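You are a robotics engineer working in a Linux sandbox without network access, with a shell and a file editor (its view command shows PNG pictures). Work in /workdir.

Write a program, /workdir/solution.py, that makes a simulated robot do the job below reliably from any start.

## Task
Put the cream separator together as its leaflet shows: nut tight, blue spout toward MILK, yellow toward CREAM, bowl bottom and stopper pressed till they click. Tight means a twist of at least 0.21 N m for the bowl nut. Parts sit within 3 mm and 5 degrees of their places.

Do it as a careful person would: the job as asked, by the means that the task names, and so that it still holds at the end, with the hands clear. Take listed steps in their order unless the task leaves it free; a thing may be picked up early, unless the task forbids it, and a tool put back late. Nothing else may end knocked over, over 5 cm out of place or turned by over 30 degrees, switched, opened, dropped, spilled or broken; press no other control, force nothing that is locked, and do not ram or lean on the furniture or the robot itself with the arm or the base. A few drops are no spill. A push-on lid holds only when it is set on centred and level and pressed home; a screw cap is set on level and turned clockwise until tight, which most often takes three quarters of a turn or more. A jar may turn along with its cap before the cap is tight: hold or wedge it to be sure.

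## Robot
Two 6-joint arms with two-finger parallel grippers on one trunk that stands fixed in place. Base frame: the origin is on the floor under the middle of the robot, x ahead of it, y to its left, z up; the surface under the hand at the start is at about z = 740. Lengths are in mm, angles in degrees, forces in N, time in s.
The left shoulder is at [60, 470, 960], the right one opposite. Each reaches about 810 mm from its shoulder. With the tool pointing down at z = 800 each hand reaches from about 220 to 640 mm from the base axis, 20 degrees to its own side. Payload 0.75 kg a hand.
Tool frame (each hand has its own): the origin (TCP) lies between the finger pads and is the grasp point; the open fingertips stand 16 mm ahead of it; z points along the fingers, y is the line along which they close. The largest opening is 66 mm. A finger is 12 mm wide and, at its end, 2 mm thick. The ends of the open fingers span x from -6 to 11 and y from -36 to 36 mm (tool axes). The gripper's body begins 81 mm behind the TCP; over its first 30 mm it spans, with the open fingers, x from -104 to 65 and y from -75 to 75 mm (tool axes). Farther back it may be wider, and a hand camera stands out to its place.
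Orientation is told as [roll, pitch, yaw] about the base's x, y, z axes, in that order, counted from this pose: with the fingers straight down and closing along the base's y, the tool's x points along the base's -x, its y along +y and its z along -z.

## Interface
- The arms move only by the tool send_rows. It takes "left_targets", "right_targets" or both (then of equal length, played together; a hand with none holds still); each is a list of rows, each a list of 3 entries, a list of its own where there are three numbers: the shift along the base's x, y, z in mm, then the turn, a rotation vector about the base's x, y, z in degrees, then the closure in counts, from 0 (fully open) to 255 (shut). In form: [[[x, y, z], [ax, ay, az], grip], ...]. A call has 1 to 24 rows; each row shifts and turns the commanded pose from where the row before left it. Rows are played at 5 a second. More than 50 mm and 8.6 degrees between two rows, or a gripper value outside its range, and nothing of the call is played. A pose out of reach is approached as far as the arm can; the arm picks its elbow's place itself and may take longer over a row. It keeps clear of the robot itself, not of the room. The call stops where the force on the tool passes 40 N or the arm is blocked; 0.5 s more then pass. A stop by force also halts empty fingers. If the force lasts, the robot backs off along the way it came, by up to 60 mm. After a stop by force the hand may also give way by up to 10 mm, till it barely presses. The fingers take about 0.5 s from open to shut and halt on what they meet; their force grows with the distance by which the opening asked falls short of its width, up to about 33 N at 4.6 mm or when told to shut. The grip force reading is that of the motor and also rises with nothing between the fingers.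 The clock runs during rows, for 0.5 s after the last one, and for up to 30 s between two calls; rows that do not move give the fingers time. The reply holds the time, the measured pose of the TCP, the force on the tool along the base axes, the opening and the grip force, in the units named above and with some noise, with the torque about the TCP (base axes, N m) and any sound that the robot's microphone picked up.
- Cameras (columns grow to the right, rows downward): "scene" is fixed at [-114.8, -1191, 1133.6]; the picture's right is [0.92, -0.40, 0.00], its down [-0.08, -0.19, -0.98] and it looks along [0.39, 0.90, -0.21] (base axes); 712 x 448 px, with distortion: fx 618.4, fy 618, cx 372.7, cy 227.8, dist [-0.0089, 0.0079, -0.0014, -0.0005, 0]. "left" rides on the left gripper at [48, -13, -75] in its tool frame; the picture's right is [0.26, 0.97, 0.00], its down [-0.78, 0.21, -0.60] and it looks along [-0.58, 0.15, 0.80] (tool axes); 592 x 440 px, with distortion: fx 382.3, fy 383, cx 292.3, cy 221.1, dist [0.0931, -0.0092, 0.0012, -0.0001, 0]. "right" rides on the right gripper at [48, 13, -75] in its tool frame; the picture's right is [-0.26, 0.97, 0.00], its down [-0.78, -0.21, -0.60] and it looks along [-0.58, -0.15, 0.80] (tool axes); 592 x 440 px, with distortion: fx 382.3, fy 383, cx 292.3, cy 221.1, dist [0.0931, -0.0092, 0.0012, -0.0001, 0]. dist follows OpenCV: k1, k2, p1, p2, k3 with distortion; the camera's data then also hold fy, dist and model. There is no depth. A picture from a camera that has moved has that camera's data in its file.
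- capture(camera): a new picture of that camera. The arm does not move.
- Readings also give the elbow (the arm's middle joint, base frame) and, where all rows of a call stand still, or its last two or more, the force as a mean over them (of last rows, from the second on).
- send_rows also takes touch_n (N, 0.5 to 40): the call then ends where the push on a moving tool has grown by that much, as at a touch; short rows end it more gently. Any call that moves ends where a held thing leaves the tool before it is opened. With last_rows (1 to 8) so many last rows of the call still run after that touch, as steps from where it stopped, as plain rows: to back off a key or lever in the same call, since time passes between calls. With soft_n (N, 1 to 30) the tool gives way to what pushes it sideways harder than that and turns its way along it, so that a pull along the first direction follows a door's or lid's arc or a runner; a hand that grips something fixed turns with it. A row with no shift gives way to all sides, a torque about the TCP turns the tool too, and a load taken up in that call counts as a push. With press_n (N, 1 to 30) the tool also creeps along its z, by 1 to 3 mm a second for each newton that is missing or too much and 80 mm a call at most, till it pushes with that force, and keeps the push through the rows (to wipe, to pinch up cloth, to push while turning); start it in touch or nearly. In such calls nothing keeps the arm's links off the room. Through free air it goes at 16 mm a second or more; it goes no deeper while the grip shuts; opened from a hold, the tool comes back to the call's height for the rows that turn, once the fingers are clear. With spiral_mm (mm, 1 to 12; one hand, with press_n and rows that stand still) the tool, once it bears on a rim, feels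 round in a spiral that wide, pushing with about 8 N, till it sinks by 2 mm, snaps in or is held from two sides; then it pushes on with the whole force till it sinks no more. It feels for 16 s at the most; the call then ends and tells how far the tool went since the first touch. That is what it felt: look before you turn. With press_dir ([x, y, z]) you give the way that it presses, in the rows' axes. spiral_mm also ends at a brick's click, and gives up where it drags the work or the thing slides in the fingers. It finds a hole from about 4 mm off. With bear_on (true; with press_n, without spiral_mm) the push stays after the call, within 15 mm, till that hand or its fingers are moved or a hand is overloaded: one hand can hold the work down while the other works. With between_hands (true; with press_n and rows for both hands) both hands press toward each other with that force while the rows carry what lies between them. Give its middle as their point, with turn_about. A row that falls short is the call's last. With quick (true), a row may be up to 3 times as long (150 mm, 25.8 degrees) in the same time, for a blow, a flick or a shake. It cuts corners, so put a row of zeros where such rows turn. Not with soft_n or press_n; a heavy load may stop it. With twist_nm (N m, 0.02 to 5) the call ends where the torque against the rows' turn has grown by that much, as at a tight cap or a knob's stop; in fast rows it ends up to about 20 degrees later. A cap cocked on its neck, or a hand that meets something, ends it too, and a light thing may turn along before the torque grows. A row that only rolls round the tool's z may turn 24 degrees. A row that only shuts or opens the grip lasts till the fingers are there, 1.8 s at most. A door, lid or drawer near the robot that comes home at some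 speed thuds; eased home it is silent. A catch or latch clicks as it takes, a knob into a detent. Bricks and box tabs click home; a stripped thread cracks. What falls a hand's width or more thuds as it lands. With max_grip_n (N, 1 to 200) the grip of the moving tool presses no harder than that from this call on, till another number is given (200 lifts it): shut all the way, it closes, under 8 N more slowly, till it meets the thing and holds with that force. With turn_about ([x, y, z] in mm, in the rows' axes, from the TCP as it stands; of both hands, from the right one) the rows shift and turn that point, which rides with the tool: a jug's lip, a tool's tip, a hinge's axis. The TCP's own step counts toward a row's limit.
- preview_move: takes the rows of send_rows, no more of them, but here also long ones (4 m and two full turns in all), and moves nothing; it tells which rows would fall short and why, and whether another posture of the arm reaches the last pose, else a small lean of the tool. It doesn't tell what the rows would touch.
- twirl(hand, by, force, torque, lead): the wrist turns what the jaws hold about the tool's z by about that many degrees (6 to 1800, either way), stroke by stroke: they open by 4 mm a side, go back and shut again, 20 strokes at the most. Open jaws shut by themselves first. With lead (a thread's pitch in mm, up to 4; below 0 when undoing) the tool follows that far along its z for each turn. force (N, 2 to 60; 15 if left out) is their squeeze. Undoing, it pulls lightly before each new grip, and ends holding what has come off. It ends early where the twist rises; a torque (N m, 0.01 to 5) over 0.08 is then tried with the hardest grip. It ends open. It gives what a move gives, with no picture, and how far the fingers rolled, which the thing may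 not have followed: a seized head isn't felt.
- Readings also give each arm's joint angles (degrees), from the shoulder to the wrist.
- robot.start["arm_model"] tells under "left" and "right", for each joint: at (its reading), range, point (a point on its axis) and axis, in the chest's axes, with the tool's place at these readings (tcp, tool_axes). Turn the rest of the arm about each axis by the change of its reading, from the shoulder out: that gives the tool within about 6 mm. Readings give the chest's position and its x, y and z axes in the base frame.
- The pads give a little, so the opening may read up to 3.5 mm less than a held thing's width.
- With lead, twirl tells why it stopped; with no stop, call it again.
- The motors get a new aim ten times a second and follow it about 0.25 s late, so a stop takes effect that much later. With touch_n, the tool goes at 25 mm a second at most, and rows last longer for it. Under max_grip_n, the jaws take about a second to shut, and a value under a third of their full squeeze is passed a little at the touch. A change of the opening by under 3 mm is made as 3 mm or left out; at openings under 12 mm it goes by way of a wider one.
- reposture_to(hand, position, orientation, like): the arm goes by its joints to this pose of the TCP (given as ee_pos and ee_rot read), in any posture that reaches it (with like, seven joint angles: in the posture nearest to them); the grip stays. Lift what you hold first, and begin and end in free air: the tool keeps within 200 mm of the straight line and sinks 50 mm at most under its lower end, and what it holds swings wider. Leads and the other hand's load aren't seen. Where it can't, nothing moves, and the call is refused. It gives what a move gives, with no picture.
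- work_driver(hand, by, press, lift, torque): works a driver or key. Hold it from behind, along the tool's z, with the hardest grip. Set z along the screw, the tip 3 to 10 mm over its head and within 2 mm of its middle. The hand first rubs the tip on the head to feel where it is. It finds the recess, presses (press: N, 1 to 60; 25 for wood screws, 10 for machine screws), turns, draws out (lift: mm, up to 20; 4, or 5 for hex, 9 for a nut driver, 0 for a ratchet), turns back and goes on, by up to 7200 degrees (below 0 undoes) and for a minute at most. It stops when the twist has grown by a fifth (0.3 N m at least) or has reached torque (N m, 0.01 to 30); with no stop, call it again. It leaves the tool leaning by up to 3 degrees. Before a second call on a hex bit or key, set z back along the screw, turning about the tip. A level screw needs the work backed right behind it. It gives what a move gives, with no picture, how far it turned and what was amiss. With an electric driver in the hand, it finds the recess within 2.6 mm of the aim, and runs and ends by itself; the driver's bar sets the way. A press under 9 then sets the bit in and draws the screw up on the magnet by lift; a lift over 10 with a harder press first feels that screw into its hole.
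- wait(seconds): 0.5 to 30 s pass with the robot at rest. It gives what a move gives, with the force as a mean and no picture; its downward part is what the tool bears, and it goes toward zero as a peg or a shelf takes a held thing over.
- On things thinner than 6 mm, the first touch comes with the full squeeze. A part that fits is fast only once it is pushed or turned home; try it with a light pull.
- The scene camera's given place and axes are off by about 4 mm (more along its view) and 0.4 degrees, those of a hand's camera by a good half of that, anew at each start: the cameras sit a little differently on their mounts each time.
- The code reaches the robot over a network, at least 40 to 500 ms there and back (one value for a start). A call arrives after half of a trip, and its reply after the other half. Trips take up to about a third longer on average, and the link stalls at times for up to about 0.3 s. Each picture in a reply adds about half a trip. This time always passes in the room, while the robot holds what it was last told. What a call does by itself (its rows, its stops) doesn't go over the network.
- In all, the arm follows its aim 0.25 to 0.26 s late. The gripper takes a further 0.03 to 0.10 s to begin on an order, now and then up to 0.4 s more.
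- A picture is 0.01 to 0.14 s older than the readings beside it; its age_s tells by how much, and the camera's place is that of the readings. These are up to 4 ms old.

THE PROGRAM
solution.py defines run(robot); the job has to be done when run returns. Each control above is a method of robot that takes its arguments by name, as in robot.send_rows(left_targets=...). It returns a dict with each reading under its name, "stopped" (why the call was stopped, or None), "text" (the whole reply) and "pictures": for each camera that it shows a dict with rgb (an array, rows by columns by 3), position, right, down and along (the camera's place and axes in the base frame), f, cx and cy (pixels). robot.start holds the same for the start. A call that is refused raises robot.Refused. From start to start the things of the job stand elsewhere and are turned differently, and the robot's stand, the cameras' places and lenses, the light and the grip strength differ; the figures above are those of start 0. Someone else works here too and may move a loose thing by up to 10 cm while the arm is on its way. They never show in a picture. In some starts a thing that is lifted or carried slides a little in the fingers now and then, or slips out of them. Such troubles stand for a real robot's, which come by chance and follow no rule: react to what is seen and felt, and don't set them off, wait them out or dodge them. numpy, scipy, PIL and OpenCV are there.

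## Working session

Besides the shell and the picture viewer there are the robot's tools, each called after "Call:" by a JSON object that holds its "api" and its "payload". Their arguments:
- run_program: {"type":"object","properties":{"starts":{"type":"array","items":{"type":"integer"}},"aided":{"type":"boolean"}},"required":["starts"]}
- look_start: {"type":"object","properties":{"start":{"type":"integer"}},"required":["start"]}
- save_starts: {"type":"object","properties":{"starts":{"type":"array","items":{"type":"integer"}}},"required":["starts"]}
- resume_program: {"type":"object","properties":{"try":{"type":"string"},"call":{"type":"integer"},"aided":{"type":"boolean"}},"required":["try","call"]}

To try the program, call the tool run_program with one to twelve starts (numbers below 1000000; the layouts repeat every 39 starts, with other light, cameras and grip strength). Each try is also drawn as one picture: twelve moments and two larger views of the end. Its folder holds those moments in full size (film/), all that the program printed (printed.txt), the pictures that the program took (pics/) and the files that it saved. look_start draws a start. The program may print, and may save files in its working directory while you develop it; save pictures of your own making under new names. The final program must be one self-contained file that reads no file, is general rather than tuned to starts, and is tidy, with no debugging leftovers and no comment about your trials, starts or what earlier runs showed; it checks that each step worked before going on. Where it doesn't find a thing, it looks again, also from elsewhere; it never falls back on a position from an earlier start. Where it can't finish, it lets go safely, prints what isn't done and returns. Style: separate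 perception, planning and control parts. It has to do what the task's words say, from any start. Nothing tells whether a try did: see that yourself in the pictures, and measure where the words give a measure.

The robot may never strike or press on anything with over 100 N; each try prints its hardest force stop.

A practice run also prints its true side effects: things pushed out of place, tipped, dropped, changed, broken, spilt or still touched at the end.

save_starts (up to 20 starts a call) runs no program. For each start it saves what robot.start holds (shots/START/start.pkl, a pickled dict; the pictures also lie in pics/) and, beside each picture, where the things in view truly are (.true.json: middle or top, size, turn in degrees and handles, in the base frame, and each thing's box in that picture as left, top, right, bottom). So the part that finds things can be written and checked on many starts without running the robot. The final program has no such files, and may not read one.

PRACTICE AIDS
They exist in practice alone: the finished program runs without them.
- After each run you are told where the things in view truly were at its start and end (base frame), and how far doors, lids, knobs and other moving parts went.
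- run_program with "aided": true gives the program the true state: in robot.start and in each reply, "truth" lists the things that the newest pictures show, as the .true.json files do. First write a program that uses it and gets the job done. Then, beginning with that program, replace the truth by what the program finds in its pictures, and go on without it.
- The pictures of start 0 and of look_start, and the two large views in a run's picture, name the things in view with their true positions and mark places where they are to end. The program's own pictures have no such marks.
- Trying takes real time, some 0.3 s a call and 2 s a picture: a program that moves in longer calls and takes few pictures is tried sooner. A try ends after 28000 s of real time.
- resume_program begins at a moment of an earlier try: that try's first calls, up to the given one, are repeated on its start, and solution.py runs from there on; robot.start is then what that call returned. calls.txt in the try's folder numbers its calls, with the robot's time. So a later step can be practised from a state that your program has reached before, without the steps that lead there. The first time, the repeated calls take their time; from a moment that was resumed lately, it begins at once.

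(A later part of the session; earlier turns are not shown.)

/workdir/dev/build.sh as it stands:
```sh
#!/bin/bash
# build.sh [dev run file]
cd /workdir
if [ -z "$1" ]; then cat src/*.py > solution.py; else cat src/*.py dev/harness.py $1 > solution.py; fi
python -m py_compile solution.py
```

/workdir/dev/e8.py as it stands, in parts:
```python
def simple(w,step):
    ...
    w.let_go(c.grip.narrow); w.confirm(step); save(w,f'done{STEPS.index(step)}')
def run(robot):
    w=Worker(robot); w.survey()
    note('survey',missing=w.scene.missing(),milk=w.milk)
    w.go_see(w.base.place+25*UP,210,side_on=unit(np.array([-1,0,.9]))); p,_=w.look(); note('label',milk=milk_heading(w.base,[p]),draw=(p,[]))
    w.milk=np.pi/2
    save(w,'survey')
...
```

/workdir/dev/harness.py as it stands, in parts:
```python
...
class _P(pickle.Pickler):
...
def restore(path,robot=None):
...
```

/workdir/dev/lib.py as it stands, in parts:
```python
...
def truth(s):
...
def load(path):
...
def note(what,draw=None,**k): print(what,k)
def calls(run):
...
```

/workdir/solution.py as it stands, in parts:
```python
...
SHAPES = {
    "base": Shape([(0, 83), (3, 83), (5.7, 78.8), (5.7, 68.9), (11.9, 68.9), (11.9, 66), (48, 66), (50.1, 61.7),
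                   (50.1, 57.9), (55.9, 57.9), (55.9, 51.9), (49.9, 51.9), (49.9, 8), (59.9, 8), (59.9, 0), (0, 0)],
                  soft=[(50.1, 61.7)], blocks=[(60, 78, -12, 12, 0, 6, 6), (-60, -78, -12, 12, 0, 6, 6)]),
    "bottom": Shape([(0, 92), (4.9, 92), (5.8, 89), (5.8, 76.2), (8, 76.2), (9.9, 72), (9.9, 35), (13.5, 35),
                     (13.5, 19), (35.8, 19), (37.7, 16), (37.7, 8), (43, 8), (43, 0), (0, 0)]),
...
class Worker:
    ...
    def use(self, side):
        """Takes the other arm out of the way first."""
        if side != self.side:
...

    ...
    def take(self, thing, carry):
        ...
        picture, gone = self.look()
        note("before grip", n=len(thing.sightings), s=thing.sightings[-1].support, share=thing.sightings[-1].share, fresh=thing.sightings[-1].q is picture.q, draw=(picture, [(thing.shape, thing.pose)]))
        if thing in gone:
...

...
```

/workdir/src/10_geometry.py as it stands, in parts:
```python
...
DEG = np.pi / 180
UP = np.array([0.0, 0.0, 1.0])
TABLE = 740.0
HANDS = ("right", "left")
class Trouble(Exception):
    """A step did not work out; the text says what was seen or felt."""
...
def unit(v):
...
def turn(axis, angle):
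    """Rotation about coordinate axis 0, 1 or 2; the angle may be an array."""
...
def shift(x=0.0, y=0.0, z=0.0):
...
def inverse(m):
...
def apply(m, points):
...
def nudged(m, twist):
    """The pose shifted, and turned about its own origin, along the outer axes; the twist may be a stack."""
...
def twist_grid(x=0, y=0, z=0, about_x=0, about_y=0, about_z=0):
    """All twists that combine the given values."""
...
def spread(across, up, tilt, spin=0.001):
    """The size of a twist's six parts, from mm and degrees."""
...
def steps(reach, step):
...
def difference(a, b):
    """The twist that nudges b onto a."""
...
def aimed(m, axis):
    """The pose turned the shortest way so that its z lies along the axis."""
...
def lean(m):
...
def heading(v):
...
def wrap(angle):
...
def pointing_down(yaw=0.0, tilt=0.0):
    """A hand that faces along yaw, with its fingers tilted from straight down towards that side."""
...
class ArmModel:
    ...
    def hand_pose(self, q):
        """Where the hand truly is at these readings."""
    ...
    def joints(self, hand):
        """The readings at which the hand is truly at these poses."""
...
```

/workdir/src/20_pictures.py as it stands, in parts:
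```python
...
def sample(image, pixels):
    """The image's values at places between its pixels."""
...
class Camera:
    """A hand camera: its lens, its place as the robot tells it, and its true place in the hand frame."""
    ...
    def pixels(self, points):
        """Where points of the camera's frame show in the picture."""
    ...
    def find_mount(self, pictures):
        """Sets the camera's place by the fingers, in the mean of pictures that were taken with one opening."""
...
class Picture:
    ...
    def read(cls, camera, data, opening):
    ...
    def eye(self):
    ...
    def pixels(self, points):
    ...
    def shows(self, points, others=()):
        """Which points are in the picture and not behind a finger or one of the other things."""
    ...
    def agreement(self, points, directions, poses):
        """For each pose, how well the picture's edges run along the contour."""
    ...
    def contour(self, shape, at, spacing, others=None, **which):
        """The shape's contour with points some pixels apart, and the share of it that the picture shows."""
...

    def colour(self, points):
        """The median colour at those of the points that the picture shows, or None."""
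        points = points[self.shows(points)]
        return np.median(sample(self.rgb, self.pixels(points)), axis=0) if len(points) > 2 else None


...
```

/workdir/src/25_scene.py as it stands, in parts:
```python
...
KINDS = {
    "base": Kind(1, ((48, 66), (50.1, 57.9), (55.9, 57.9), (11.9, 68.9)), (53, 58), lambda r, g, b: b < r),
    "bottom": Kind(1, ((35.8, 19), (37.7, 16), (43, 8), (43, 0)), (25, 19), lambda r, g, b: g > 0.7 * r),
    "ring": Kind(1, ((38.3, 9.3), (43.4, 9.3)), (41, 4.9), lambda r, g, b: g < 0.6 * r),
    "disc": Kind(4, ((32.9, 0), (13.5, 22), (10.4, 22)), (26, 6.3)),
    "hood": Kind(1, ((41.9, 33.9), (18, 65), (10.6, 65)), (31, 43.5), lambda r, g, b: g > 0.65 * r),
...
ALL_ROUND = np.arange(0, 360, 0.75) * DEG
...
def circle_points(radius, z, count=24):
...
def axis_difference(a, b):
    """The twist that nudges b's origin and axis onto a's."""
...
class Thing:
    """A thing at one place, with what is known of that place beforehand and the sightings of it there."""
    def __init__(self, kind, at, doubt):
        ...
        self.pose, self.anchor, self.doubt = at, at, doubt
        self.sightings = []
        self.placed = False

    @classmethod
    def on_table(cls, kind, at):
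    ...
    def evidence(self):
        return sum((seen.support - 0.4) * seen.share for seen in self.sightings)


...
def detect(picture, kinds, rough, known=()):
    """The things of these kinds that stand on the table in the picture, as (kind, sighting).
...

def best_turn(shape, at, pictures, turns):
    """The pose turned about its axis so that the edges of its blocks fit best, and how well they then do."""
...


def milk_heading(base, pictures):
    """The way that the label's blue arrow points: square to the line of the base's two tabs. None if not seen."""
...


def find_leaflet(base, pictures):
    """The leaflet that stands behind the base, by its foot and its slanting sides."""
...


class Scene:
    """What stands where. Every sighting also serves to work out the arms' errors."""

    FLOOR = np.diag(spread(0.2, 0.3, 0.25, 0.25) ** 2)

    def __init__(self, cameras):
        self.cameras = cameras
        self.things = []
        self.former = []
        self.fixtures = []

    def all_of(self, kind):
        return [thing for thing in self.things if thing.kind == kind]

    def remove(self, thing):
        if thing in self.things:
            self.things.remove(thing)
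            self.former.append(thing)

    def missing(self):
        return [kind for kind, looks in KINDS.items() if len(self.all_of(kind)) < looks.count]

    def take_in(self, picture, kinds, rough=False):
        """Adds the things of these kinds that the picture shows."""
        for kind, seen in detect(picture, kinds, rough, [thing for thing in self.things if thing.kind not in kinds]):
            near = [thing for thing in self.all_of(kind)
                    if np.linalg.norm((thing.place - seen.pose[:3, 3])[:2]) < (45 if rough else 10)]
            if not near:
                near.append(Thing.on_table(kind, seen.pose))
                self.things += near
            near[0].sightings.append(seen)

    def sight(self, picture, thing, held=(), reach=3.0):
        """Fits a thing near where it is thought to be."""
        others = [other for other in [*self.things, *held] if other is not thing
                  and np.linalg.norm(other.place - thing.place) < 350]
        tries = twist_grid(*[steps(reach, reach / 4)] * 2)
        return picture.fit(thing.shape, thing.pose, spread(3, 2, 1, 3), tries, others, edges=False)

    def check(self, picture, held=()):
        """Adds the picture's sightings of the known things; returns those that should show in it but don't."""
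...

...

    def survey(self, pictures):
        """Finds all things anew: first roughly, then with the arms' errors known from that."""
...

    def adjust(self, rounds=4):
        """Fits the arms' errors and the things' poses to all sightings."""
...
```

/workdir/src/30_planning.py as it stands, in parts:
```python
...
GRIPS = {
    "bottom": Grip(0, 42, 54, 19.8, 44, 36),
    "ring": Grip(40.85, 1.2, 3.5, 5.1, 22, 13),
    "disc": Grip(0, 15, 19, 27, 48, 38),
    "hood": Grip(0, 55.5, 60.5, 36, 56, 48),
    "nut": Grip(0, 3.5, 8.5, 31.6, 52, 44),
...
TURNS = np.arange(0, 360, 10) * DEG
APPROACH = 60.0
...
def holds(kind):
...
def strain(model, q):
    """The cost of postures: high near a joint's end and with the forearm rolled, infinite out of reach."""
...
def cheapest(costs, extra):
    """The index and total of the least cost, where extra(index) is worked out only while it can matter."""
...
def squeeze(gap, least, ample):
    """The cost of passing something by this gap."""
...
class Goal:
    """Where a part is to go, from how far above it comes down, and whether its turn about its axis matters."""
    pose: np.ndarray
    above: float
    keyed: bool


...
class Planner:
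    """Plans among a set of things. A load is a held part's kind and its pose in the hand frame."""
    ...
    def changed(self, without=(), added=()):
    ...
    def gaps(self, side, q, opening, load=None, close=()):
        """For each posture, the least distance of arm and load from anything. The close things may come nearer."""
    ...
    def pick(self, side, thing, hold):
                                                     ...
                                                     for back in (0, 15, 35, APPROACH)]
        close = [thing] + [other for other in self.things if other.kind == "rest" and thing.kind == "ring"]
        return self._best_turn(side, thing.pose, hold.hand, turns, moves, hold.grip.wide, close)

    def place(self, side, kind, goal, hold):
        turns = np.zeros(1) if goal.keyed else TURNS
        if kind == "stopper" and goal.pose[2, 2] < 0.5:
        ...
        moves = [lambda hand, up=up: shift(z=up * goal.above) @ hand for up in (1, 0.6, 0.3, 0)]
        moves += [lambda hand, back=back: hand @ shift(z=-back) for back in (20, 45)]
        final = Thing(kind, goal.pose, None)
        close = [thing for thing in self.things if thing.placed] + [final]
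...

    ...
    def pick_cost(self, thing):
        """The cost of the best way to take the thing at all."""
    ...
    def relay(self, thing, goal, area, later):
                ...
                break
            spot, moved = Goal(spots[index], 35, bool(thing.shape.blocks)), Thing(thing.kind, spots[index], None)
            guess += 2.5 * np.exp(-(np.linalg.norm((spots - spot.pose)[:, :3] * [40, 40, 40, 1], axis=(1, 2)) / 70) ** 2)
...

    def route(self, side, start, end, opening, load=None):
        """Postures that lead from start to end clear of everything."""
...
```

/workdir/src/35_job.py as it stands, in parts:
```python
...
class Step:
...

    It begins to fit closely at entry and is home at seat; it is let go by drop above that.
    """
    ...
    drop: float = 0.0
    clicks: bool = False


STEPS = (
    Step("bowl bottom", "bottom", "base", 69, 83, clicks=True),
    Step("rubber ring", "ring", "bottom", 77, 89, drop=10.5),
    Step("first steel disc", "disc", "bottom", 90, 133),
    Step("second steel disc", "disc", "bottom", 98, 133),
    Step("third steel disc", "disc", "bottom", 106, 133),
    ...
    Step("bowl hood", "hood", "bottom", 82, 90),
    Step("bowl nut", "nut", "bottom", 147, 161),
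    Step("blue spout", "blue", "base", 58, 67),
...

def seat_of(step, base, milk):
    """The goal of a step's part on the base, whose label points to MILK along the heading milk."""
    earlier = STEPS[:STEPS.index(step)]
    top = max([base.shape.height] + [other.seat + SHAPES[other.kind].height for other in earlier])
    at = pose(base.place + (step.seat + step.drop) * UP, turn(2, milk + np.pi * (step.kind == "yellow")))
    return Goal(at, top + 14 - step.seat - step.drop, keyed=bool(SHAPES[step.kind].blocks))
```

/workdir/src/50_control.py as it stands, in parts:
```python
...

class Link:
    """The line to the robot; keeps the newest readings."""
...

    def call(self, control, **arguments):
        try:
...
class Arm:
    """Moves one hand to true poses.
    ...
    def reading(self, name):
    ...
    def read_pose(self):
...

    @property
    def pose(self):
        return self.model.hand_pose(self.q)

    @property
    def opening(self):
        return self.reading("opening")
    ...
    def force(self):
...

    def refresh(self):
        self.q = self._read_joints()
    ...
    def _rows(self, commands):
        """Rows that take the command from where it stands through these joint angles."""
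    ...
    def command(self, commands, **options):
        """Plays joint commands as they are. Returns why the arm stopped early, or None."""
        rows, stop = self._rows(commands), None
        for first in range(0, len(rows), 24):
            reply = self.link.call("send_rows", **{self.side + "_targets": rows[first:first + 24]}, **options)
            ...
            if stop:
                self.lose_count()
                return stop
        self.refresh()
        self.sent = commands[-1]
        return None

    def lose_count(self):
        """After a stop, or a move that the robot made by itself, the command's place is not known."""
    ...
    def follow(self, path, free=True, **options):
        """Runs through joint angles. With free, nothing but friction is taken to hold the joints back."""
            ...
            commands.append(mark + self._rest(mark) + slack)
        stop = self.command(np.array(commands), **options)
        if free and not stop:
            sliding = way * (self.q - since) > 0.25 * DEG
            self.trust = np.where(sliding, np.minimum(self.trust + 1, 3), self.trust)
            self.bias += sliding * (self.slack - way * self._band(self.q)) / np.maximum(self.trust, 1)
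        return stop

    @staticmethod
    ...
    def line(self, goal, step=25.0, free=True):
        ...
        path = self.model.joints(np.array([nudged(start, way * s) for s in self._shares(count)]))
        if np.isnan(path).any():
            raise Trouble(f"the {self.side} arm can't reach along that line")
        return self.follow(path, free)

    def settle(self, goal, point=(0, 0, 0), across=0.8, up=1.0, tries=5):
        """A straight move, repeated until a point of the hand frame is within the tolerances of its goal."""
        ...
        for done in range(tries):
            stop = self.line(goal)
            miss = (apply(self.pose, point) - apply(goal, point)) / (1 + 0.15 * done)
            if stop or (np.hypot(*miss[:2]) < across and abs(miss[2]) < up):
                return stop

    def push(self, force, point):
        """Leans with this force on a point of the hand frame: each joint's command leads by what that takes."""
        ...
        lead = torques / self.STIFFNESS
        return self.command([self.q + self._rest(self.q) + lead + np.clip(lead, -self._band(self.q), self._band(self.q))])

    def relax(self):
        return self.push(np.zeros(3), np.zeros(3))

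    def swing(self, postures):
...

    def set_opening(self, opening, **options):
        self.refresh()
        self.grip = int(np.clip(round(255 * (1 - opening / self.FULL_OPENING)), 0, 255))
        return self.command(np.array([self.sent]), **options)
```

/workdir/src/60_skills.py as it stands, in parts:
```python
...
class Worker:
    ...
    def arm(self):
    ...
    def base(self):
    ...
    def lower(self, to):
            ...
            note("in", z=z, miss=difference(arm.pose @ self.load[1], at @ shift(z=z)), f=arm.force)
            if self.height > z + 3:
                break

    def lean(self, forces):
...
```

```bash
cd /workdir; cat runs/016_start2/notes.txt | cut -c1-220
```

```text
[435] start at=[ -1.56  -0.32 144.29  -0.26   0.23 101.4 ] f=[-4.5 -3.9  2.9] tq=[-0.3, -0.08, 0.08] roll=0.12 qslack=[ 0.05  0.83 -0.45 -0.4  -0.12  1.61] op=30.80
[436] turn at=[ -1.6   -0.28 144.3   -0.24   0.31  97.79] f=[-5.7 -4.9  3.7] tq=[-0.01, -0.11, 0.02] roll=0.03 qslack=[ 0.05  0.85 -0.48 -0.48 -0.12  0.99] op=30.80
[437] wait at=[ -1.6   -0.18 144.3   -0.23   0.31  97.6 ] f=[-5.9 -4.6  3.4] tq=[0.06, -0.02, 0.06] roll=0.05 qslack=[ 0.03  0.83 -0.45 -0.45 -0.14  0.76] op=30.80
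[438] turn at=[ -1.44  -0.12 144.23  -0.2    0.1   95.2 ] f=[-7.8 -7.   5.1] tq=[-0.15, 0.09, 0.02] roll=0.04 qslack=[ 0.02  0.94 -0.68 -0.4  -0.2   1.3 ] op=30.80
[439] wait at=[ -1.44  -0.12 144.24  -0.2    0.1   95.1 ] f=[-9.  -6.5  4.2] tq=[-0.09, -0.05, 0.07] roll=0.08 qslack=[ 0.01  0.94 -0.67 -0.38 -0.21  1.19] op=30.80
[440] turn at=[ -1.6   -0.25 144.23  -0.31   0.28  92.26] f=[-6.3 -5.1  2.6] tq=[-0.07, 0.06, 0.1] roll=0.11 qslack=[ 0.03  0.96 -0.62 -0.47 -0.06  1.44] op=30.70
[441] wait at=[ -1.6   -0.15 144.23  -0.31   0.28  92.16] f=[-6.  -6.   3.3] tq=[0.12, -0.02, 0.1] roll=0.08 qslack=[ 0.02  0.95 -0.59 -0.46 -0.08  1.33] op=30.70
[442] turn at=[ -1.61  -0.12 144.24  -0.3    0.28  89.26] f=[-5.9 -5.4  2.4] tq=[-0.07, -0.03, 0.11] roll=0.12 qslack=[ 0.03  0.97 -0.62 -0.48 -0.05  1.43] op=30.70
[443] wait at=[ -1.54  -0.13 144.23  -0.3    0.38  89.25] f=[-7.  -6.1  3.5] tq=[-0.11, 0.01, 0.08] roll=0.09 qslack=[ 0.06  0.91 -0.52 -0.56 -0.16  1.51] op=30.70
[444] turn at=[ -1.58  -0.19 144.25  -0.29   0.19  86.65] f=[-5.9 -5.2  2.9] tq=[0.15, -0.07, 0.18] roll=0.16 qslack=[ 0.02  1.02 -0.72 -0.44  0.14  1.79] op=30.70
[445] wait at=[ -1.61  -0.12 144.25  -0.38   0.29  86.23] f=[-6.5 -4.8  2.5] tq=[0.15, -0.1, 0.16] roll=0.14 qslack=[-0.    0.9  -0.52 -0.4  -0.13  1.36] op=30.70
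[446] turn at=[ -1.66  -0.17 144.27  -0.31   0.1   84.24] f=[-4.1 -3.8  3.4] tq=[-0.36, 0.11, 0.2] roll=0.25 qslack=[ 0.01  1.1  -0.88 -0.43  0.34  2.34] op=30.70
[447] wait at=[ -1.56  -0.16 144.27  -0.3    0.1   84.04] f=[-5.1 -5.2  2.6] tq=[-0.25, 0.02, 0.22] roll=0.25 qslack=[ 0.01  1.07 -0.84 -0.41  0.3   2.14] op=30.70
[448] turn at=[ -1.4   -0.21 144.16  -0.46   0.24  80.5 ] f=[-5.5 -4.9  1.3] tq=[0.07, -0.01, 0.22] roll=0.21 qslack=[-0.02  0.91 -0.56 -0.32  0.03  1.58] op=30.50
[449] wait at=[ -1.4   -0.11 144.15  -0.45   0.24  80.4 ] f=[-6.1 -5.2  2.1] tq=[0.1, -0.06, 0.21] roll=0.19 qslack=[-0.03  0.89 -0.53 -0.31  0.    1.46] op=30.40
[450] turn at=[ -1.18  -0.21 144.16  -0.51   0.16  78.99] f=[-5.4 -5.5  3. ] tq=[-0.08, 0.03, 0.36] roll=0.37 qslack=[-0.12  0.98 -0.73 -0.39  0.22  3.11] op=30.50
[451] wait at=[ -1.18  -0.21 144.16  -0.51   0.16  78.79] f=[-5.7 -5.2  2.6] tq=[-0.08, -0.03, 0.34] roll=0.35 qslack=[-0.12  0.96 -0.7  -0.37  0.19  2.9 ] op=30.40
[452] turn at=[ -1.03  -0.2  144.18  -0.55  -0.01  76.48] f=[-5.6 -4.9  2.3] tq=[0.01, -0.15, 0.42] roll=0.41 qslack=[-0.02  1.11 -0.91 -0.24  0.46  3.48] op=30.40
[453] wait at=[ -1.06  -0.23 144.16  -0.62   0.11  76.06] f=[-5.5 -5.9  2.4] tq=[-0.08, -0.21, 0.38] roll=0.38 qslack=[-0.02  1.   -0.71 -0.25  0.19  3.1 ] op=30.40
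[454] turn at=[ -1.05   0.08 144.06  -0.64   0.06  73.25] f=[-5.3 -5.8  3.2] tq=[-0.03, 0.07, 0.41] roll=0.41 qslack=[-0.19  0.99 -0.73 -0.12  0.27  3.2 ] op=30.40
[455] wait at=[ -1.06  -0.05 144.06  -0.72   0.09  72.93] f=[-5.4 -5.6  2.4] tq=[-0.13, 0.01, 0.34] roll=0.35 qslack=[-0.21  0.93 -0.62 -0.05  0.1   2.86] op=30.40
[456] turn at=[ -1.13   0.05 143.93  -0.68   0.33  70.51] f=[-4.5 -5.4  4.1] tq=[-0.4, 0.1, 0.37] roll=0.42 qslack=[-0.3   0.87 -0.56 -0.06  0.06  3.64] op=30.40
[457] wait at=[ -1.03   0.05 143.93  -0.67   0.33  70.21] f=[-4.9 -4.4  4.9] tq=[-0.35, 0.07, 0.42] roll=0.46 qslack=[-0.3   0.83 -0.5  -0.04 -0.    3.34] op=30.40
[458] turn at=[ -1.05  -0.05 144.01  -0.67   0.38  67.69] f=[-5.3 -5.1  1. ] tq=[-0.04, -0.08, 0.48] roll=0.48 qslack=[-0.37  0.79 -0.51 -0.26  0.07  3.87] op=30.40
[459] wait at=[ -1.05  -0.05 144.01  -0.66   0.39  67.39] f=[-5.1 -6.3  1.4] tq=[0.04, -0.16, 0.45] roll=0.43 qslack=[-0.37  0.77 -0.47 -0.24  0.01  3.56] op=30.40
[460] turn at=[ -0.71  -0.35 144.01  -0.71   0.26  64.58] f=[-3.9 -5.   0.3] tq=[-0.03, -0.01, 0.51] roll=0.51 qslack=[ 0.02  0.75 -0.54 -0.18  0.15  3.67] op=30.60
[461] wait at=[ -0.61  -0.35 144.01  -0.7    0.26  64.28] f=[-4.5 -5.6  0.4] tq=[0.06, -0.11, 0.46] roll=0.44 qslack=[ 0.02  0.71 -0.48 -0.17  0.08  3.37] op=30.60
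[462] turn at=[ -0.12  -0.83 144.42  -0.41  -0.02  61.34] f=[-3.  -4.4 -1.6] tq=[-0.08, 0.0, 0.47] roll=0.48 qslack=[ 0.02  0.97 -0.95 -0.04  0.66  3.4 ] op=30.90
[463] wait at=[ -0.02  -0.93 144.42  -0.4   -0.02  60.94] f=[-4.2 -5.  -0.6] tq=[-0.02, -0.1, 0.42] roll=0.41 qslack=[ 0.03  0.93 -0.89 -0.02  0.58  3.01] op=30.90
[464] turn at=[  0.33  -1.44 144.18  -0.35   0.13  58.02] f=[-3.  -4.9  0.6] tq=[-0.09, -0.03, 0.35] roll=0.35 qslack=[ 0.24  1.13 -0.95 -0.02  0.72  3.26] op=31.10
[465] wait at=[  0.33  -1.43 144.18  -0.34   0.13  57.72] f=[-3.  -4.5  2. ] tq=[-0.06, -0.1, 0.41] roll=0.41 qslack=[ 0.23  1.11 -0.9  -0.02  0.66  2.96] op=31.10
[466] turn at=[  0.66  -1.89 144.17  -0.51   0.07  54.68] f=[-3.1 -5.7  1.6] tq=[-0.08, 0.02, 0.34] roll=0.35 qslack=[ 0.33  1.08 -0.85  0.06  0.57  2.86] op=31.20
[467] wait at=[  0.66  -1.89 144.16  -0.49   0.07  54.28] f=[-3.2 -5.   2.7] tq=[-0.17, 0.07, 0.34] roll=0.36 qslack=[ 0.33  1.04 -0.79  0.07  0.48  2.47] op=31.20
[468] relaxed at=[  0.66  -1.89 144.06  -0.49   0.07  54.28] f=[1.1 1.2 2.4] tq=[-0.05, 0.08, 0.01] roll=0.02 qslack=[ 0.   -0.01 -0.01  0.    0.02 -0.  ] op=31.20
[473] placed support=0.65 share=0.75 off=[-0.11 -0.42 -1.02  0.26  0.09  0.  ]
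```

```bash
cd /workdir; python - <<'E'
p='src/60_skills.py'; s=open(p).read()
s=s.replace("""            if self.height > z + 3:
                break
""","""            if self.height > z + 2 and arm.force[2] > 6:
                break
""")
open(p,'w').write(s)
s=open('dev/e8.py').read()
s=s[:s.index('def run(robot)')]+'''def run(robot):
    w=restore('/workdir/runs/015_start2/ck_done7.pkl',robot)
    for step in STEPS[8:]: simple(w,step)
'''
open('dev/e10.py','w').write(s)
E
dev/build.sh dev/e10.py
```

```text
(no output)
```

Call:
{"api": "resume_program", "payload": {"try": "015_start2", "call": 457}}

```text
start 2: the program crashed; ended at 671 s after 0 calls; force stops 0; side effects: none; picture: runs/017_start2/film.png
truly, at the start (base frame, mm): rubber ring middle [309.0, 154.0, 751.0], turned -93.0 degrees; steel disc middle [401.0, 23.0, 751.0], turned -96.0 degrees; steel disc middle [561.0, 125.0, 751.0], turned 25.0 degrees; steel disc middle [671.0, 224.0, 751.0], turned -92.0 degrees; brass top disc middle [452.0, 188.0, 751.0], turned -173.0 degrees; bowl hood middle [519.0, -19.0, 772.0], turned -90.0 degrees; blue milk spout middle [280.0, -347.0, 772.0], turned 97.0 degrees; yellow cream spout middle [421.0, -337.0, 766.0], turned -92.0 degrees; float chamber middle [425.0, -499.0, 759.0], turned -94.0 degrees; orange float middle [543.0, -414.0, 752.0], turned -50.0 degrees; milk can middle [693.0, -481.0, 779.0], turned -77.0 degrees; bowl bottom middle [302.0, -56.0, 786.0], turned -95.0 degrees; bowl nut middle [559.0, -161.0, 747.0], turned -56.0 degrees; can stopper middle [280.0, -215.0, 750.0], turned -123.0 degrees; ring rest middle [309.0, 154.0, 744.0], turned -93.0 degrees; stopper holder middle [260.0, -150.0,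 751.0], turned -90.0 degrees
truly, at the end (base frame, mm): rubber ring middle [420.0, -150.0, 820.0], turned -162.0 degrees; bowl hood middle [420.0, -151.0, 854.0], turned -91.0 degrees; blue milk spout middle [280.0, -347.0, 772.0], turned 97.0 degrees; yellow cream spout middle [421.0, -337.0, 766.0], turned -92.0 degrees; float chamber middle [425.0, -499.0, 759.0], turned -94.0 degrees; orange float middle [543.0, -414.0, 752.0], turned -50.0 degrees; milk can middle [693.0, -481.0, 779.0], turned -77.0 degrees; bowl bottom middle [420.0, -150.0, 855.0], turned -114.0 degrees; bowl nut middle [420.0, -150.0, 894.0], turned -40.0 degrees; can stopper middle [280.0, -215.0, 750.0], turned -123.0 degrees; stopper holder middle [260.0, -150.0, 751.0], turned -90.0 degrees; separator leaflet middle [724.0, -150.0, 873.0], turned -90.0 degrees; ring rest middle [309.0, 151.0, 744.0], turned -95.0 degrees
Traceback (most recent call last):
  File "solution.py", line 1725, in run
    for step in STEPS[8:]: simple(w,step)
                           ~~~~~~^^^^^^^^
  File "solution.py", line 1715, in simple
    c,th=min([(c,t) for t in loose for c in [w.planner.carry(t,goal)] if c],key=lambda x:x[0].cost)
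         ~~~^^^^^^^^^^^^^^^^^^^^^^^^^^^^^^^^^^^^^^^^^^^^^^^^^^^^^^^^^^^^^^^^^^^^^^^^^^^^^^^^^^^^^^^
ValueError: min() iterable argument is empty
```

```bash
cd /workdir; cat runs/017_start2/notes.txt | cut -c1-150; tail -5 runs/017_start2/printed.txt
```

```text
[457] ==== blue spout 
                           ~~~~~~^^^^^^^^
  File "solution.py", line 1715, in simple
    c,th=min([(c,t) for t in loose for c in [w.planner.carry(t,goal)] if c],key=lambda x:x[0].cost)
         ~~~^^^^^^^^^^^^^^^^^^^^^^^^^^^^^^^^^^^^^^^^^^^^^^^^^^^^^^^^^^^^^^^^^^^^^^^^^^^^^^^^^^^^^^^
ValueError: min() iterable argument is empty
```

```bash
cd /workdir; cat dev/t5.py; cat > dev/t17.py <<'E'
from lib import *
w=restore('runs/013_start2/ck_survey.pkl'); C=calls('013')
rows=[]
for n,c,a,k in C:
    if c=='capture' and n<=27:
        p=Picture.read(w.cameras[a['camera']],k['pic'],66)
        ang=np.arange(90,270,.25)*DEG; z=np.arange(40,8,-.25)
        X=np.stack(np.broadcast_arrays(50.1*np.cos(ang),50.1*np.sin(ang),z[:,None]),-1)+w.base.place
        face=(unit(p.eye[:3,3]-X)*unit((X-w.base.place)*[1,1,0])).sum(-1)
        ok=p.shows(X.reshape(-1,3),[w.base]).reshape(face.shape)&(face>.1)
        if ok.mean()>.1:
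            im=sample(p.rgb,p.pixels(X))*ok[...,None]; rows.append(np.hstack([im,np.clip(im[...,2:]/(im[...,:1]+1)*200,0,255).repeat(3,2)])); print(n,face.max())
cv2.imwrite('pics/lab.png',np.vstack(rows)[:,:,::-1])
E
export OMP_NUM_THREADS=1; python dev/t17.py
```

```text
from lib import *
def report(scene,s,verbose=False):
    T=objects(truth(s)); out=[]
    for t in truth(s):
        if t['name']=='can stopper': T.append(['stopper',np.array(t['centre'])]); tilt=t['tilt']
    E=[]
    for n,c in T:
        c2=[t.place if n!='stopper' else apply(t.pose,np.array([0,0,44.])) for t in scene.all_of(n)]
        e=min([x-c for x in c2],key=np.linalg.norm) if c2 else np.full(3,99.)
        if np.linalg.norm(e)>25: out.append(f'MISSING {n} {c}')
        else: E.append((n,c,e))
    A=np.array([[[1,0,-c[1]],[0,1,c[0]]] for n,c,e in E]).reshape(-1,3); b=np.array([e[:2] for n,c,e in E]).ravel()
    x=np.linalg.lstsq(A,b,rcond=None)[0]; r=(b-A@x).reshape(-1,2)
    print(s,'gauge',x[:2],round(x[2]/DEG,2),'rms',r.std().round(2),'max',np.abs(r).max().round(1),E[np.abs(r).max(1).argmax()][0],out,'base',[t.place[:2].round() for t in scene.all_of('base')],'ring',[t.place[2].round(1) for t in scene.all_of('ring')],'stop',[(round(lean(t.pose)/DEG,1),tilt) for t in scene.all_of('stopper')])
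    print('   ',' '.join(f'{t.kind}{len(t.sightings)}:{max(x.support for x in t.sightings):.2f}' for t in scene.things if t.sightings))
if __name__=='__main__':
  for s in [int(a) for a in sys.argv[1:]] or (39,40,44,47,52,55,59,63):
    L,cams,P=load(f'runs/007_start{s}/log.pkl'); t0=time.time()
    for h,c in cams.items(): c.find_mount([p for p in P if p.camera is c])
    sc=Scene(list(cams.values())); sc.survey(P); report(sc,s); print('    time',round(time.time()-t0,1))
    b=sc.all_of('base')[0]; m=milk_heading(b,P); lf=find_leaflet(b,P)
    print('    milk',m and round(m/DEG,1),'leaflet',lf.place-b.place,round(heading(lf.pose[:3,0])/DEG,1),'nozzles',[round(wrap(heading(sc.all_of(NAMES[t['name']])[0].pose[:3,0])-t['yaw']*DEG-np.pi*('blue' in t['name']))/DEG,1) for t in truth(s) if 'spout' in t['name']])
    pickle.dump((sc,P),open(f'/tmp/sc{s}.pkl','wb'))
9 0.44773957841504974
11 0.3156003165066406
27 0.6903779502709931[ WARN:0@0.866] global loadsave.cpp:1063 imwrite_ Unsupported depth image for selected encoder is fallbacked to CV_8U.
```

View /workdir/pics/lab.png

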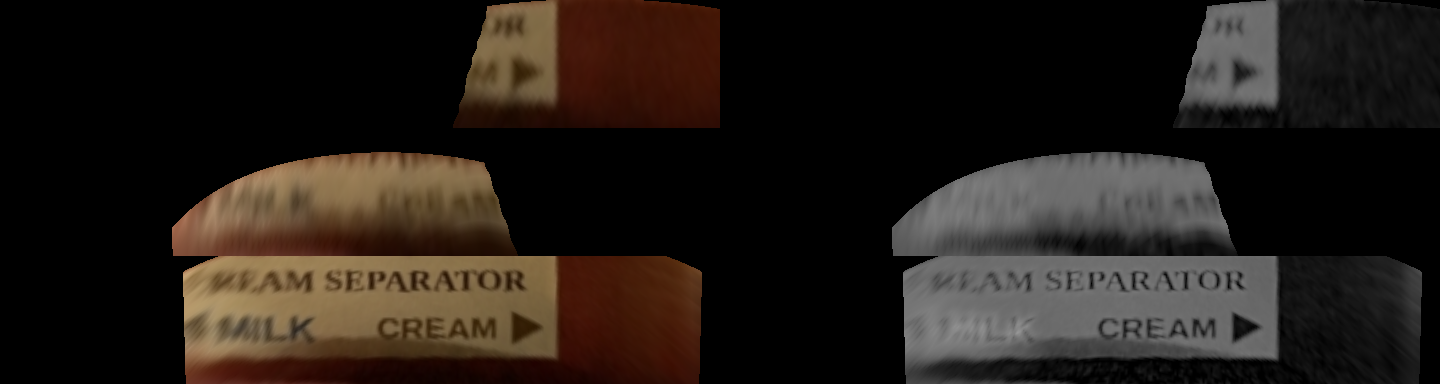

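```bash
cd /workdir; python - <<'E'
p='src/25_scene.py'; s=open(p).read()
a=s.index('def milk_heading'); b=s.index('def find_leaflet')
s=s[:a]+'''def tab_line(base, pictures):
    """The heading of the line through the base's two tabs, pointing to the robot's side."""
    at, _ = best_turn(base.shape, base.pose, pictures, np.arange(0, 180, 0.25) * DEG)
    return heading(at[:3, 0] * -np.sign(at[0, 0]))


def ink_blueness(base, middle, pictures):
    """How blue the word is that stands about this heading on the base's wall; None if no word is seen there."""
    angles, heights = np.meshgrid(middle + steps(16, 0.25) * DEG, np.arange(19, 25.5, 0.25))
    word = base.place + np.dstack([50.1 * np.cos(angles), 50.1 * np.sin(angles), heights])
    outwards = np.array([np.cos(middle), np.sin(middle), 0])
    for picture in sorted(pictures, key=lambda p: -unit(p.eye[:3, 3] - word[0, 64]) @ outwards):
        if (unit(picture.eye[:3, 3] - word[0, 64]) @ outwards > 0.35
                and picture.shows(word[::5, ::8].reshape(-1, 3), [base]).mean() > 0.9):
            tones = np.log(sample(picture.rgb, picture.pixels(word)) + 5)
            red, _, blue = cv2.split(tones - cv2.blur(tones, (31, 1)))
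            if np.median(tones[..., 1] - tones[..., 0]) > -0.45 and red.std() > 0.05:
                return 1 - (red * blue).sum() / (red * red).sum()
    return None


def milk_heading(base, pictures):
    """The way that the label's blue word, MILK, points: square to the line of the tabs. None if it isn't seen."""
    line = tab_line(base, pictures)
    for front in (line, line + np.pi):
        inks = [ink_blueness(base, front + side * 26 * DEG, pictures) for side in (1, -1)]
        note("inks", front=front / DEG, inks=inks)
        if None not in inks and abs(inks[0] - inks[1]) > 0.15:
            return front + np.sign(inks[0] - inks[1]) * np.pi / 2
    return None


'''+s[b:]
open(p,'w').write(s)
E
cat > dev/t18.py <<'E'
from lib import *
w=restore('runs/013_start2/ck_survey.pkl'); C=calls('013')
P=[Picture.read(w.cameras[a['camera']],k['pic'],66) for n,c,a,k in C if c=='capture' and n<=27]
print(milk_heading(w.base,P)/DEG)
for s in (39,40,44,47,52,55,59,63):
    L,cams,P=load(f'runs/007_start{s}/log.pkl')
    for h,c in cams.items(): c.find_mount([p for p in P if p.camera is c])
    sc=Scene(list(cams.values())); sc.survey(P); b=sc.all_of('base')[0]
    print(s,milk_heading(b,P))
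    T=[t for t in truth(s) if 'disc' in t['name']]
    for d in sc.all_of('disc'):
        t=min(T,key=lambda t:np.linalg.norm(d.place-t['centre']))
        print('  ',t['name'][:5],np.array([x.colour[2]/x.colour[0] for x in d.sightings]),np.array([x.colour[1]/x.colour[0] for x in d.sightings]),np.array([x.colour[0] for x in d.sightings]))
    _P(open(f'/tmp/sc{s}.pkl','wb')).dump((sc,))
E
export OMP_NUM_THREADS=1; python dev/t18.py
```

```text
inks {'front': np.float64(179.74999906042405), 'inks': [np.float32(-1.3380361), None]}
inks {'front': np.float64(359.749999060424), 'inks': [None, None]}Traceback (most recent call last):
  File "/workdir/dev/t18.py", line 4, in <module>
    print(milk_heading(w.base,P)/DEG)
          ~~~~~~~~~~~~~~~~~~~~~~^~~~
TypeError: unsupported operand type(s) for /: 'NoneType' and 'float'
```

```bash
cd /workdir; python - <<'E'
p='src/25_scene.py'; s=open(p).read()
s=s.replace('''How blue the word is that stands about this heading on the base's wall; None if no word is seen there.''','''Above 0 for a blue word about this heading on the base's wall, below for a brown one, 0 if none is seen.''')
s=s.replace('''                return 1 - (red * blue).sum() / (red * red).sum()
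    return None''','''                return 1 - (red * blue).sum() / (red * red).sum()
    return 0.0''')
s=s.replace("if None not in inks and abs(inks[0] - inks[1]) > 0.15:","if abs(inks[0] - inks[1]) > 0.35:").replace("@ outwards > 0.35","@ outwards > 0.3")
open(p,'w').write(s)
E
export OMP_NUM_THREADS=1; python dev/t18.py
```

```text
inks {'front': np.float64(179.74999906042405), 'inks': [np.float32(-1.3380361), np.float32(-0.10665679)]}
89.74999655594587
inks {'front': np.float64(-179.99999861910837), 'inks': [np.float32(-0.8931861), np.float32(0.17326397)]}
39 -4.712388999994975
   brass [0.27 0.29 0.21 0.21] [0.65 0.68 0.65 0.67] [154.94 154.37 141.19  99.73]
   steel [0.62 0.62 0.58] [0.84 0.83 0.83] [166.3  150.87 135.78]
   steel [0.55 0.61] [0.81 0.84] [119.07 146.09]Traceback (most recent call last):
  File "/workdir/dev/t18.py", line 14, in <module>
    _P(open(f'/tmp/sc{s}.pkl','wb')).dump((sc,))
    ^^
NameError: name '_P' is not defined. Did you mean: 'UP'?
```

```bash
cd /workdir; sed -i '/_P(open/d' dev/t18.py; sed -i 's/print(s,milk_heading(b,P))/print(s,milk_heading(b,P),sc.missing())/' dev/t18.py; export OMP_NUM_THREADS=1; python dev/t18.py | sed 's/np.float..//g'
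```

```text
inks {'front': (179.74999906042405), 'inks': [(-1.3380361), (-0.10665679)]}
89.74999655594587
inks {'front': (-179.99999861910837), 'inks': [(-0.8931861), (0.17326397)]}
39 -4.712388999994975 ['disc', 'hood']
   brass [0.27 0.29 0.21 0.21] [0.65 0.68 0.65 0.67] [154.94 154.37 141.19  99.73]
   steel [0.62 0.62 0.58] [0.84 0.83 0.83] [166.3  150.87 135.78]
   steel [0.55 0.61] [0.81 0.84] [119.07 146.09]
inks {'front': (-179.7499957606939), 'inks': [(-1.2616405), (0.21736628)]}
40 -4.708025626976244 ['stopper']
   steel [0.69 0.62 0.73 0.65 0.55] [0.83 0.86 0.89 0.85 0.8 ] [156.24 154.34 169.97 132.08 147.64]
   steel [0.61 0.84 0.65 0.66] [0.8  0.94 0.84 0.8 ] [158.01 169.02 156.7  110.59]
   brass [0.32 0.25 0.25] [0.72 0.68 0.65] [154.42 142.16 128.32]
   steel [0.81] [0.91] [146.75]
inks {'front': (-179.75000299027403), 'inks': [(-1.4671752), (0.080601454)]}
44 -4.708025753156221 ['disc']
   steel [0.64 0.44 0.49 0.54] [0.88 0.72 0.73 0.78] [113.79  99.42 142.83 119.  ]
   brass [0.26 0.2  0.18] [0.64 0.61 0.58] [153.73 154.86 134.23]
   steel [0.55] [0.78] [131.78]
inks {'front': (179.74999320463397), 'inks': [(-1.3151565), (-0.02928245)]}
47 1.5664328413520097 ['stopper']
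   steel [0.57 0.54 0.59 0.58 0.68] [0.79 0.8  0.81 0.81 0.86] [136.19 170.54 170.37 155.34 174.11]
   brass [0.23 0.23 0.2  0.21] [0.65 0.64 0.61 0.64] [165.84 158.62 174.02 157.17]
   steel [0.57] [0.81] [149.63]
   steel [0.56] [0.8] [130.31]
inks {'front': (-179.25009327111738), 'inks': [(-0.7921095), (0.039750516)]}
52 -4.699300682594218 ['float', 'stopper']
   steel [0.58 0.59 0.48 0.49] [0.83 0.8  0.74 0.73] [141.31 119.27 129.   130.14]
   brass [0.2  0.21 0.15] [0.63 0.62 0.61] [144.22 138.23 127.43]
   steel [0.48 0.57] [0.76 0.78] [129.75 139.97]
   steel [0.6  0.62] [0.81 0.8 ] [151.28 147.06]
inks {'front': (-179.50000368251716), 'inks': [(-1.4105625), (-0.34020448)]}
55 -4.703662442108158 ['hood']
   steel [0.63 0.52 0.51 0.59] [0.87 0.8  0.79 0.82] [141.22 140.55 144.52  95.45]
   steel [0.52 0.42 0.56] [0.79 0.74 0.82] [140.04 138.82 118.01]
   steel [0.48 0.58] [0.78 0.83] [124.97 132.06]
   brass [0.21] [0.63] [125.62]
inks {'front': (179.7499991337861), 'inks': [(-1.2579181), (-0.34822822)]}
59 1.566432944835236 []
   brass [0.2  0.24 0.25 0.19] [0.63 0.65 0.66 0.63] [190.3  150.44 146.15 160.3 ]
   steel [0.51 0.48 0.47] [0.78 0.76 0.78] [153.88 170.09 160.36]
   steel [0.45 0.39 0.49] [0.73 0.7  0.79] [153.6  159.29 142.23]
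   steel [0.54] [0.79] [148.95]
inks {'front': (179.25007409849587), 'inks': [(-1.4901392), (-0.050289035)]}
63 1.557707606956273 ['disc']
   steel [0.51 0.5  0.54 0.64] [0.77 0.75 0.83 0.85] [155.19 120.75 113.   114.5 ]
   steel [0.65 0.5 ] [0.84 0.77] [139.55 130.4 ]
   brass [0.22] [0.65] [144.92]
```

```bash
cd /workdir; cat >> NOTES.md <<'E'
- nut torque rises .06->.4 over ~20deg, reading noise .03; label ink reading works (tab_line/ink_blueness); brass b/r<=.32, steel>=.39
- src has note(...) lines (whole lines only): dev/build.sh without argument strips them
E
cat > dev/build.sh <<'E'
#!/bin/bash
# build.sh [dev run file]
cd /workdir
if [ -z "$1" ]; then cat src/*.py | grep -v '^ *note(' > solution.py; else cat src/*.py dev/harness.py $1 > solution.py; fi
python -m py_compile solution.py
E
python - <<'E'
p='src/25_scene.py'; s=open(p).read()
s=s.replace('''        self.sightings = []
        self.placed = False
''','''        self.sightings = []
        self.votes = np.zeros(len(ALL_ROUND))
        self.placed = False
''')
s=s.replace('''        return sum((seen.support - 0.4) * seen.share for seen in self.sightings)
''','''        return np.inf if self.placed else sum((seen.support - 0.4) * seen.share for seen in self.sightings)

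    @property
    def paleness(self):
        """Blue over red: low for brass, high for steel."""
        return np.median([seen.colour[2] / seen.colour[0] for seen in self.sightings if seen.colour is not None])

    def orient(self, picture):
        """Turns the thing about its axis to where its blocks fit the pictures so far best."""
        poses = pose(self.place) @ turn(2, ALL_ROUND)
        points, directions = self.shape.contour(np.array([0, 0, 1e5]), 3, rims=False)
        self.votes += np.maximum(picture.agreement(points, directions, poses), 0) ** 2
        self.pose = poses[self.votes.argmax()]
''')
a=s.index('def best_turn'); b=s.index('def ink_blueness')
s=s[:a]+s[b:]
s=s.replace('''    line = tab_line(base, pictures)
''','''    line = heading(base.pose[:3, 0])
''')
a=s.index('class Scene'); b=s.index('    def adjust')
s=s[:a]+'''class Scene:
    """What stands where. Every sighting also serves to work out the arms' errors.

    Former things no longer stand where they were sighted. Odds tell, over the table, where to look for a missing one.
    """

    FLOOR = np.diag(spread(0.2, 0.3, 0.25, 0.25) ** 2)
    GRID = twist_grid(np.arange(220, 760, 30), np.arange(-680, 480, 30), TABLE + 8)[:, :3]

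    def __init__(self, cameras):
        self.cameras = cameras
        self.things = []
        self.former = []
        self.fixtures = []
        self.in_hand = None
        self.odds = np.exp(-(((self.GRID[:, :2] - [470, -100]) / [290, 560]) ** 4).sum(axis=1))

    def all_of(self, kind):
        return [thing for thing in self.things if thing.kind == kind]

    def loose(self, kind):
        return [thing for thing in self.all_of(kind) if not thing.placed]

    def remove(self, thing):
        if thing in self.things:
            self.things.remove(thing)
            self.former.append(thing)

    def suspect(self, place):
        """Something has gone astray near this place."""
        distance = np.linalg.norm((self.GRID - place)[:, :2], axis=1)
        self.odds += 4 * np.exp(-(distance / 110) ** 2) + 0.5 * np.exp(-distance / 200)

    def likeliest_spot(self):
        distance = np.linalg.norm(self.GRID[:, None] - self.GRID, axis=2)
        return self.GRID[(np.exp(-(distance / 50) ** 2) @ self.odds).argmax()]

    def rule_out(self, spot):
        self.odds *= 1 - 0.7 * np.exp(-(np.linalg.norm(self.GRID - spot, axis=1) / 60) ** 2)

    def _expected(self, kind):
        return KINDS[kind].count - (kind == self.in_hand)

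    def missing(self):
        return [kind for kind in KINDS if len(self.all_of(kind)) < self._expected(kind)]

    def _keep_best(self):
        self.things = [thing for kind in KINDS
                       for thing in sorted(self.all_of(kind), key=lambda t: -t.evidence)[:self._expected(kind)]]

    def _take_in(self, picture, kinds, rough=False):
        """Adds the things of these kinds that the picture shows."""
        known = [thing for thing in self.things if thing.placed or thing.kind not in kinds]
        for kind, seen in detect(picture, kinds, rough, known):
            near = [thing for thing in self.loose(kind)
                    if np.linalg.norm((thing.place - seen.pose[:3, 3])[:2]) < (45 if rough else 10)]
            if not near:
                near.append(Thing.on_table(kind, seen.pose))
                self.things += near
            if not near[0].sightings or near[0].sightings[-1].q is not picture.q:
                near[0].sightings.append(seen)

    def _sight(self, picture, thing, held):
        """Fits a thing near where it is thought to be; None where it is out of view."""
        middle = apply(inverse(picture.eye) @ thing.pose, np.array([0, 0, thing.shape.height / 2]))
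        if not (40 < middle[2] < 450 and np.hypot(*middle[:2]) < middle[2] + thing.shape.radius):
            return None
        others = [other for other in [*self.things, *held] if other is not thing
                  and np.linalg.norm(other.place - thing.place) < 350]
        seen = picture.fit(thing.shape, thing.pose, spread(3, 2, 1, 3), twist_grid(*[steps(3, 0.75)] * 2), others,
                           edges=False)
        if seen is not None:
            seen.colour = picture.colour(apply(seen.pose, circle_points(*KINDS[thing.kind].paint)), others)
        return seen

    def _note_view(self, picture):
        """Takes from a picture which way nozzles and tabs point, and which parts of the table have been seen."""
        for thing in self.things:
            if thing.shape.blocks and thing.sightings and thing.sightings[-1].q is picture.q:
                thing.orient(picture)
        near = np.linalg.norm(self.GRID - picture.eye[:3, 3], axis=1) < 480
        self.odds[near] *= 1 - 0.7 * picture.shows(self.GRID[near], self.things)

    def survey(self, pictures):
        """Finds all things anew: first roughly, then with the arms' errors known from that."""
        for rough in (True, False):
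            self.things = []
            for picture in pictures:
                self._take_in(picture, KINDS, rough)
            self._keep_best()
            self.adjust(12)
        for picture in pictures:
            self._note_view(picture)

    def update(self, picture, held=()):
        """Sights the known things, drops those that should show in the picture but don't, and adds missing ones."""
        for thing in [thing for thing in self.things if thing.sightings or not thing.placed]:
            seen = self._sight(picture, thing, held)
            if seen is not None and seen.share > 0.15 and seen.support > KINDS[thing.kind].support - 0.07:
                thing.sightings.append(seen)
            elif seen is not None and seen.share > 0.6 and seen.support < 0.33 and not thing.placed:
                note("gone", kind=thing.kind, s=seen.support, share=seen.share, draw=(picture, [(thing.shape, thing.pose)]))
                self.remove(thing)
                self.suspect(thing.place)
        if self.missing():
            self._take_in(picture, self.missing())
            self._keep_best()
        self.adjust()
        self._note_view(picture)

    def renew(self, thing):
        """The thing, moved to its last sighting if the earlier ones don't agree with that."""
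        seen = thing.sightings[-1]
        if np.linalg.norm(axis_difference(seen.pose, thing.pose) * [1, 1, 0, 40, 40, 0]) < 2:
            return thing
        moved = Thing(thing.kind, aimed(pose(seen.pose[:3, 3], thing.pose), seen.pose[:3, 2]), thing.doubt)
        moved.anchor, moved.sightings, moved.votes = thing.anchor, [thing.sightings.pop()], thing.votes
        self.remove(thing)
        self.things.append(moved)
        self.adjust()
        return moved

'''+s[b:]
s=s.replace("if thing.shape.blocks and thing.sightings and thing.sightings[-1].q is picture.q:","if thing.shape.blocks and thing.shown_in(picture):")
s=s.replace("if not near[0].sightings or near[0].sightings[-1].q is not picture.q:","if not near[0].shown_in(picture):")
s=s.replace('''    def orient(self''','''    def shown_in(self, picture):
        return any(seen.q is picture.q for seen in self.sightings)

    def orient(self''')
s=s.replace('''def find_leaflet''','''def find_held(picture, held):
    """Sights a part in the hand near its last pose there, or where it may have slid or swung to between the pads."""
    hand = picture.camera.model.hand_pose(picture.q)
    pads = hand @ shift(z=-6)
    slides = nudged(np.eye(4), twist_grid(steps(8, 1), 0, np.arange(-4, 11), 0, steps(24, 1.5) * DEG))
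    poses = pads @ slides @ inverse(pads) @ held.pose
    points, directions, _ = picture.contour(held.shape, held.pose, 12, (), edges=False)
    guesses = held.pose, poses[picture.agreement(points, directions, poses).argmax()]
    found = [picture.fit(held.shape, guess, spread(3, 3, 4, 0.01), twist_grid(*[steps(reach, 0.75)] * 3), edges=False)
             for guess, reach in zip(guesses, (3, 1.5))]
    scores = [0 if seen is None else seen.support - doubt for seen, doubt in zip(found, (0, 0.03))]
    note("held", scores=np.array(scores), moved=axis_difference(found[np.argmax(scores)].pose, held.pose), draw=(picture, [(held.shape, found[np.argmax(scores)].pose)]))
    return found[np.argmax(scores)] if max(scores) > 0.36 else None


def find_leaflet''')
open(p,'w').write(s)

p='src/20_pictures.py'; s=open(p).read()
s=s.replace("def colour(self, points):","def colour(self, points, others=()):").replace("points = points[self.shows(points)]","points = points[self.shows(points, others)]")
open(p,'w').write(s)

p='src/30_planning.py'; s=open(p).read()
s=s.replace('''    """Where a part is to go, from how far above it comes down, and whether its turn about its axis matters."""
    pose: np.ndarray
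    above: float
    keyed: bool
''','''    """Where a part is to go, from how far above it comes down, and by how much it is turned clockwise there."""
    pose: np.ndarray
    above: float
    sweep: float = 0.0
''')
s=s.replace("turns = np.zeros(1) if goal.keyed else TURNS","turns = np.zeros(1) if SHAPES[kind].blocks else TURNS")
s=s.replace('''        moves += [lambda hand, back=back: hand @ shift(z=-back) for back in (20, 45)]
''','''        turned = goal.pose @ turn(2, -goal.sweep / 2) @ inverse(goal.pose)
        moves += [lambda hand: turned @ hand @ shift(z=-20), lambda hand: turned @ turned @ hand @ shift(z=-45)]
        moves += [lambda hand: turned @ turned @ hand] if goal.sweep else []
''')
s=s.replace("Goal(spots[index], 35, bool(thing.shape.blocks))","Goal(spots[index], 35)")
s=s.replace('''        close = [thing] + [other for other in self.things if other.kind == "rest" and thing.kind == "ring"]
''','''        close = [thing] + [other for other in self.things if other.kind == "rest" and thing.kind == "ring"
                           or other.placed and thing.place[2] > TABLE + 40]
''')
s=s.replace('''    def route(self''','''    def stroke(self, nut):
        """The side, the hand's pose on the nut and the clockwise sweep from it of the best stroke for screwing."""
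        options = []
        for side, hold in itertools.product(HANDS, holds("nut")):
            model, hands = self.cameras[side].model, turn(2, -np.r_[TURNS, TURNS]) @ hold.hand
            q = model.joints(nut.pose @ hands)
            costs = np.maximum(strain(model, q), strain(model, model.joints(nut.pose @ hands @ shift(z=-45))))
            costs[1:] += np.where(np.abs(np.diff(q, axis=0)).max(axis=1) < 25 * DEG, 0, np.inf)
            options += [(hold.cost + costs[k:k + count + 1].max() + 20 / count, side, hands[k], TURNS[count],
                         q[k:k + count + 1:2]) for k in range(len(TURNS)) for count in (18, 14, 10, 6)]
        close = [thing for thing in self.things if thing.placed]
        index, _ = cheapest([option[0] for option in options], lambda k: squeeze(
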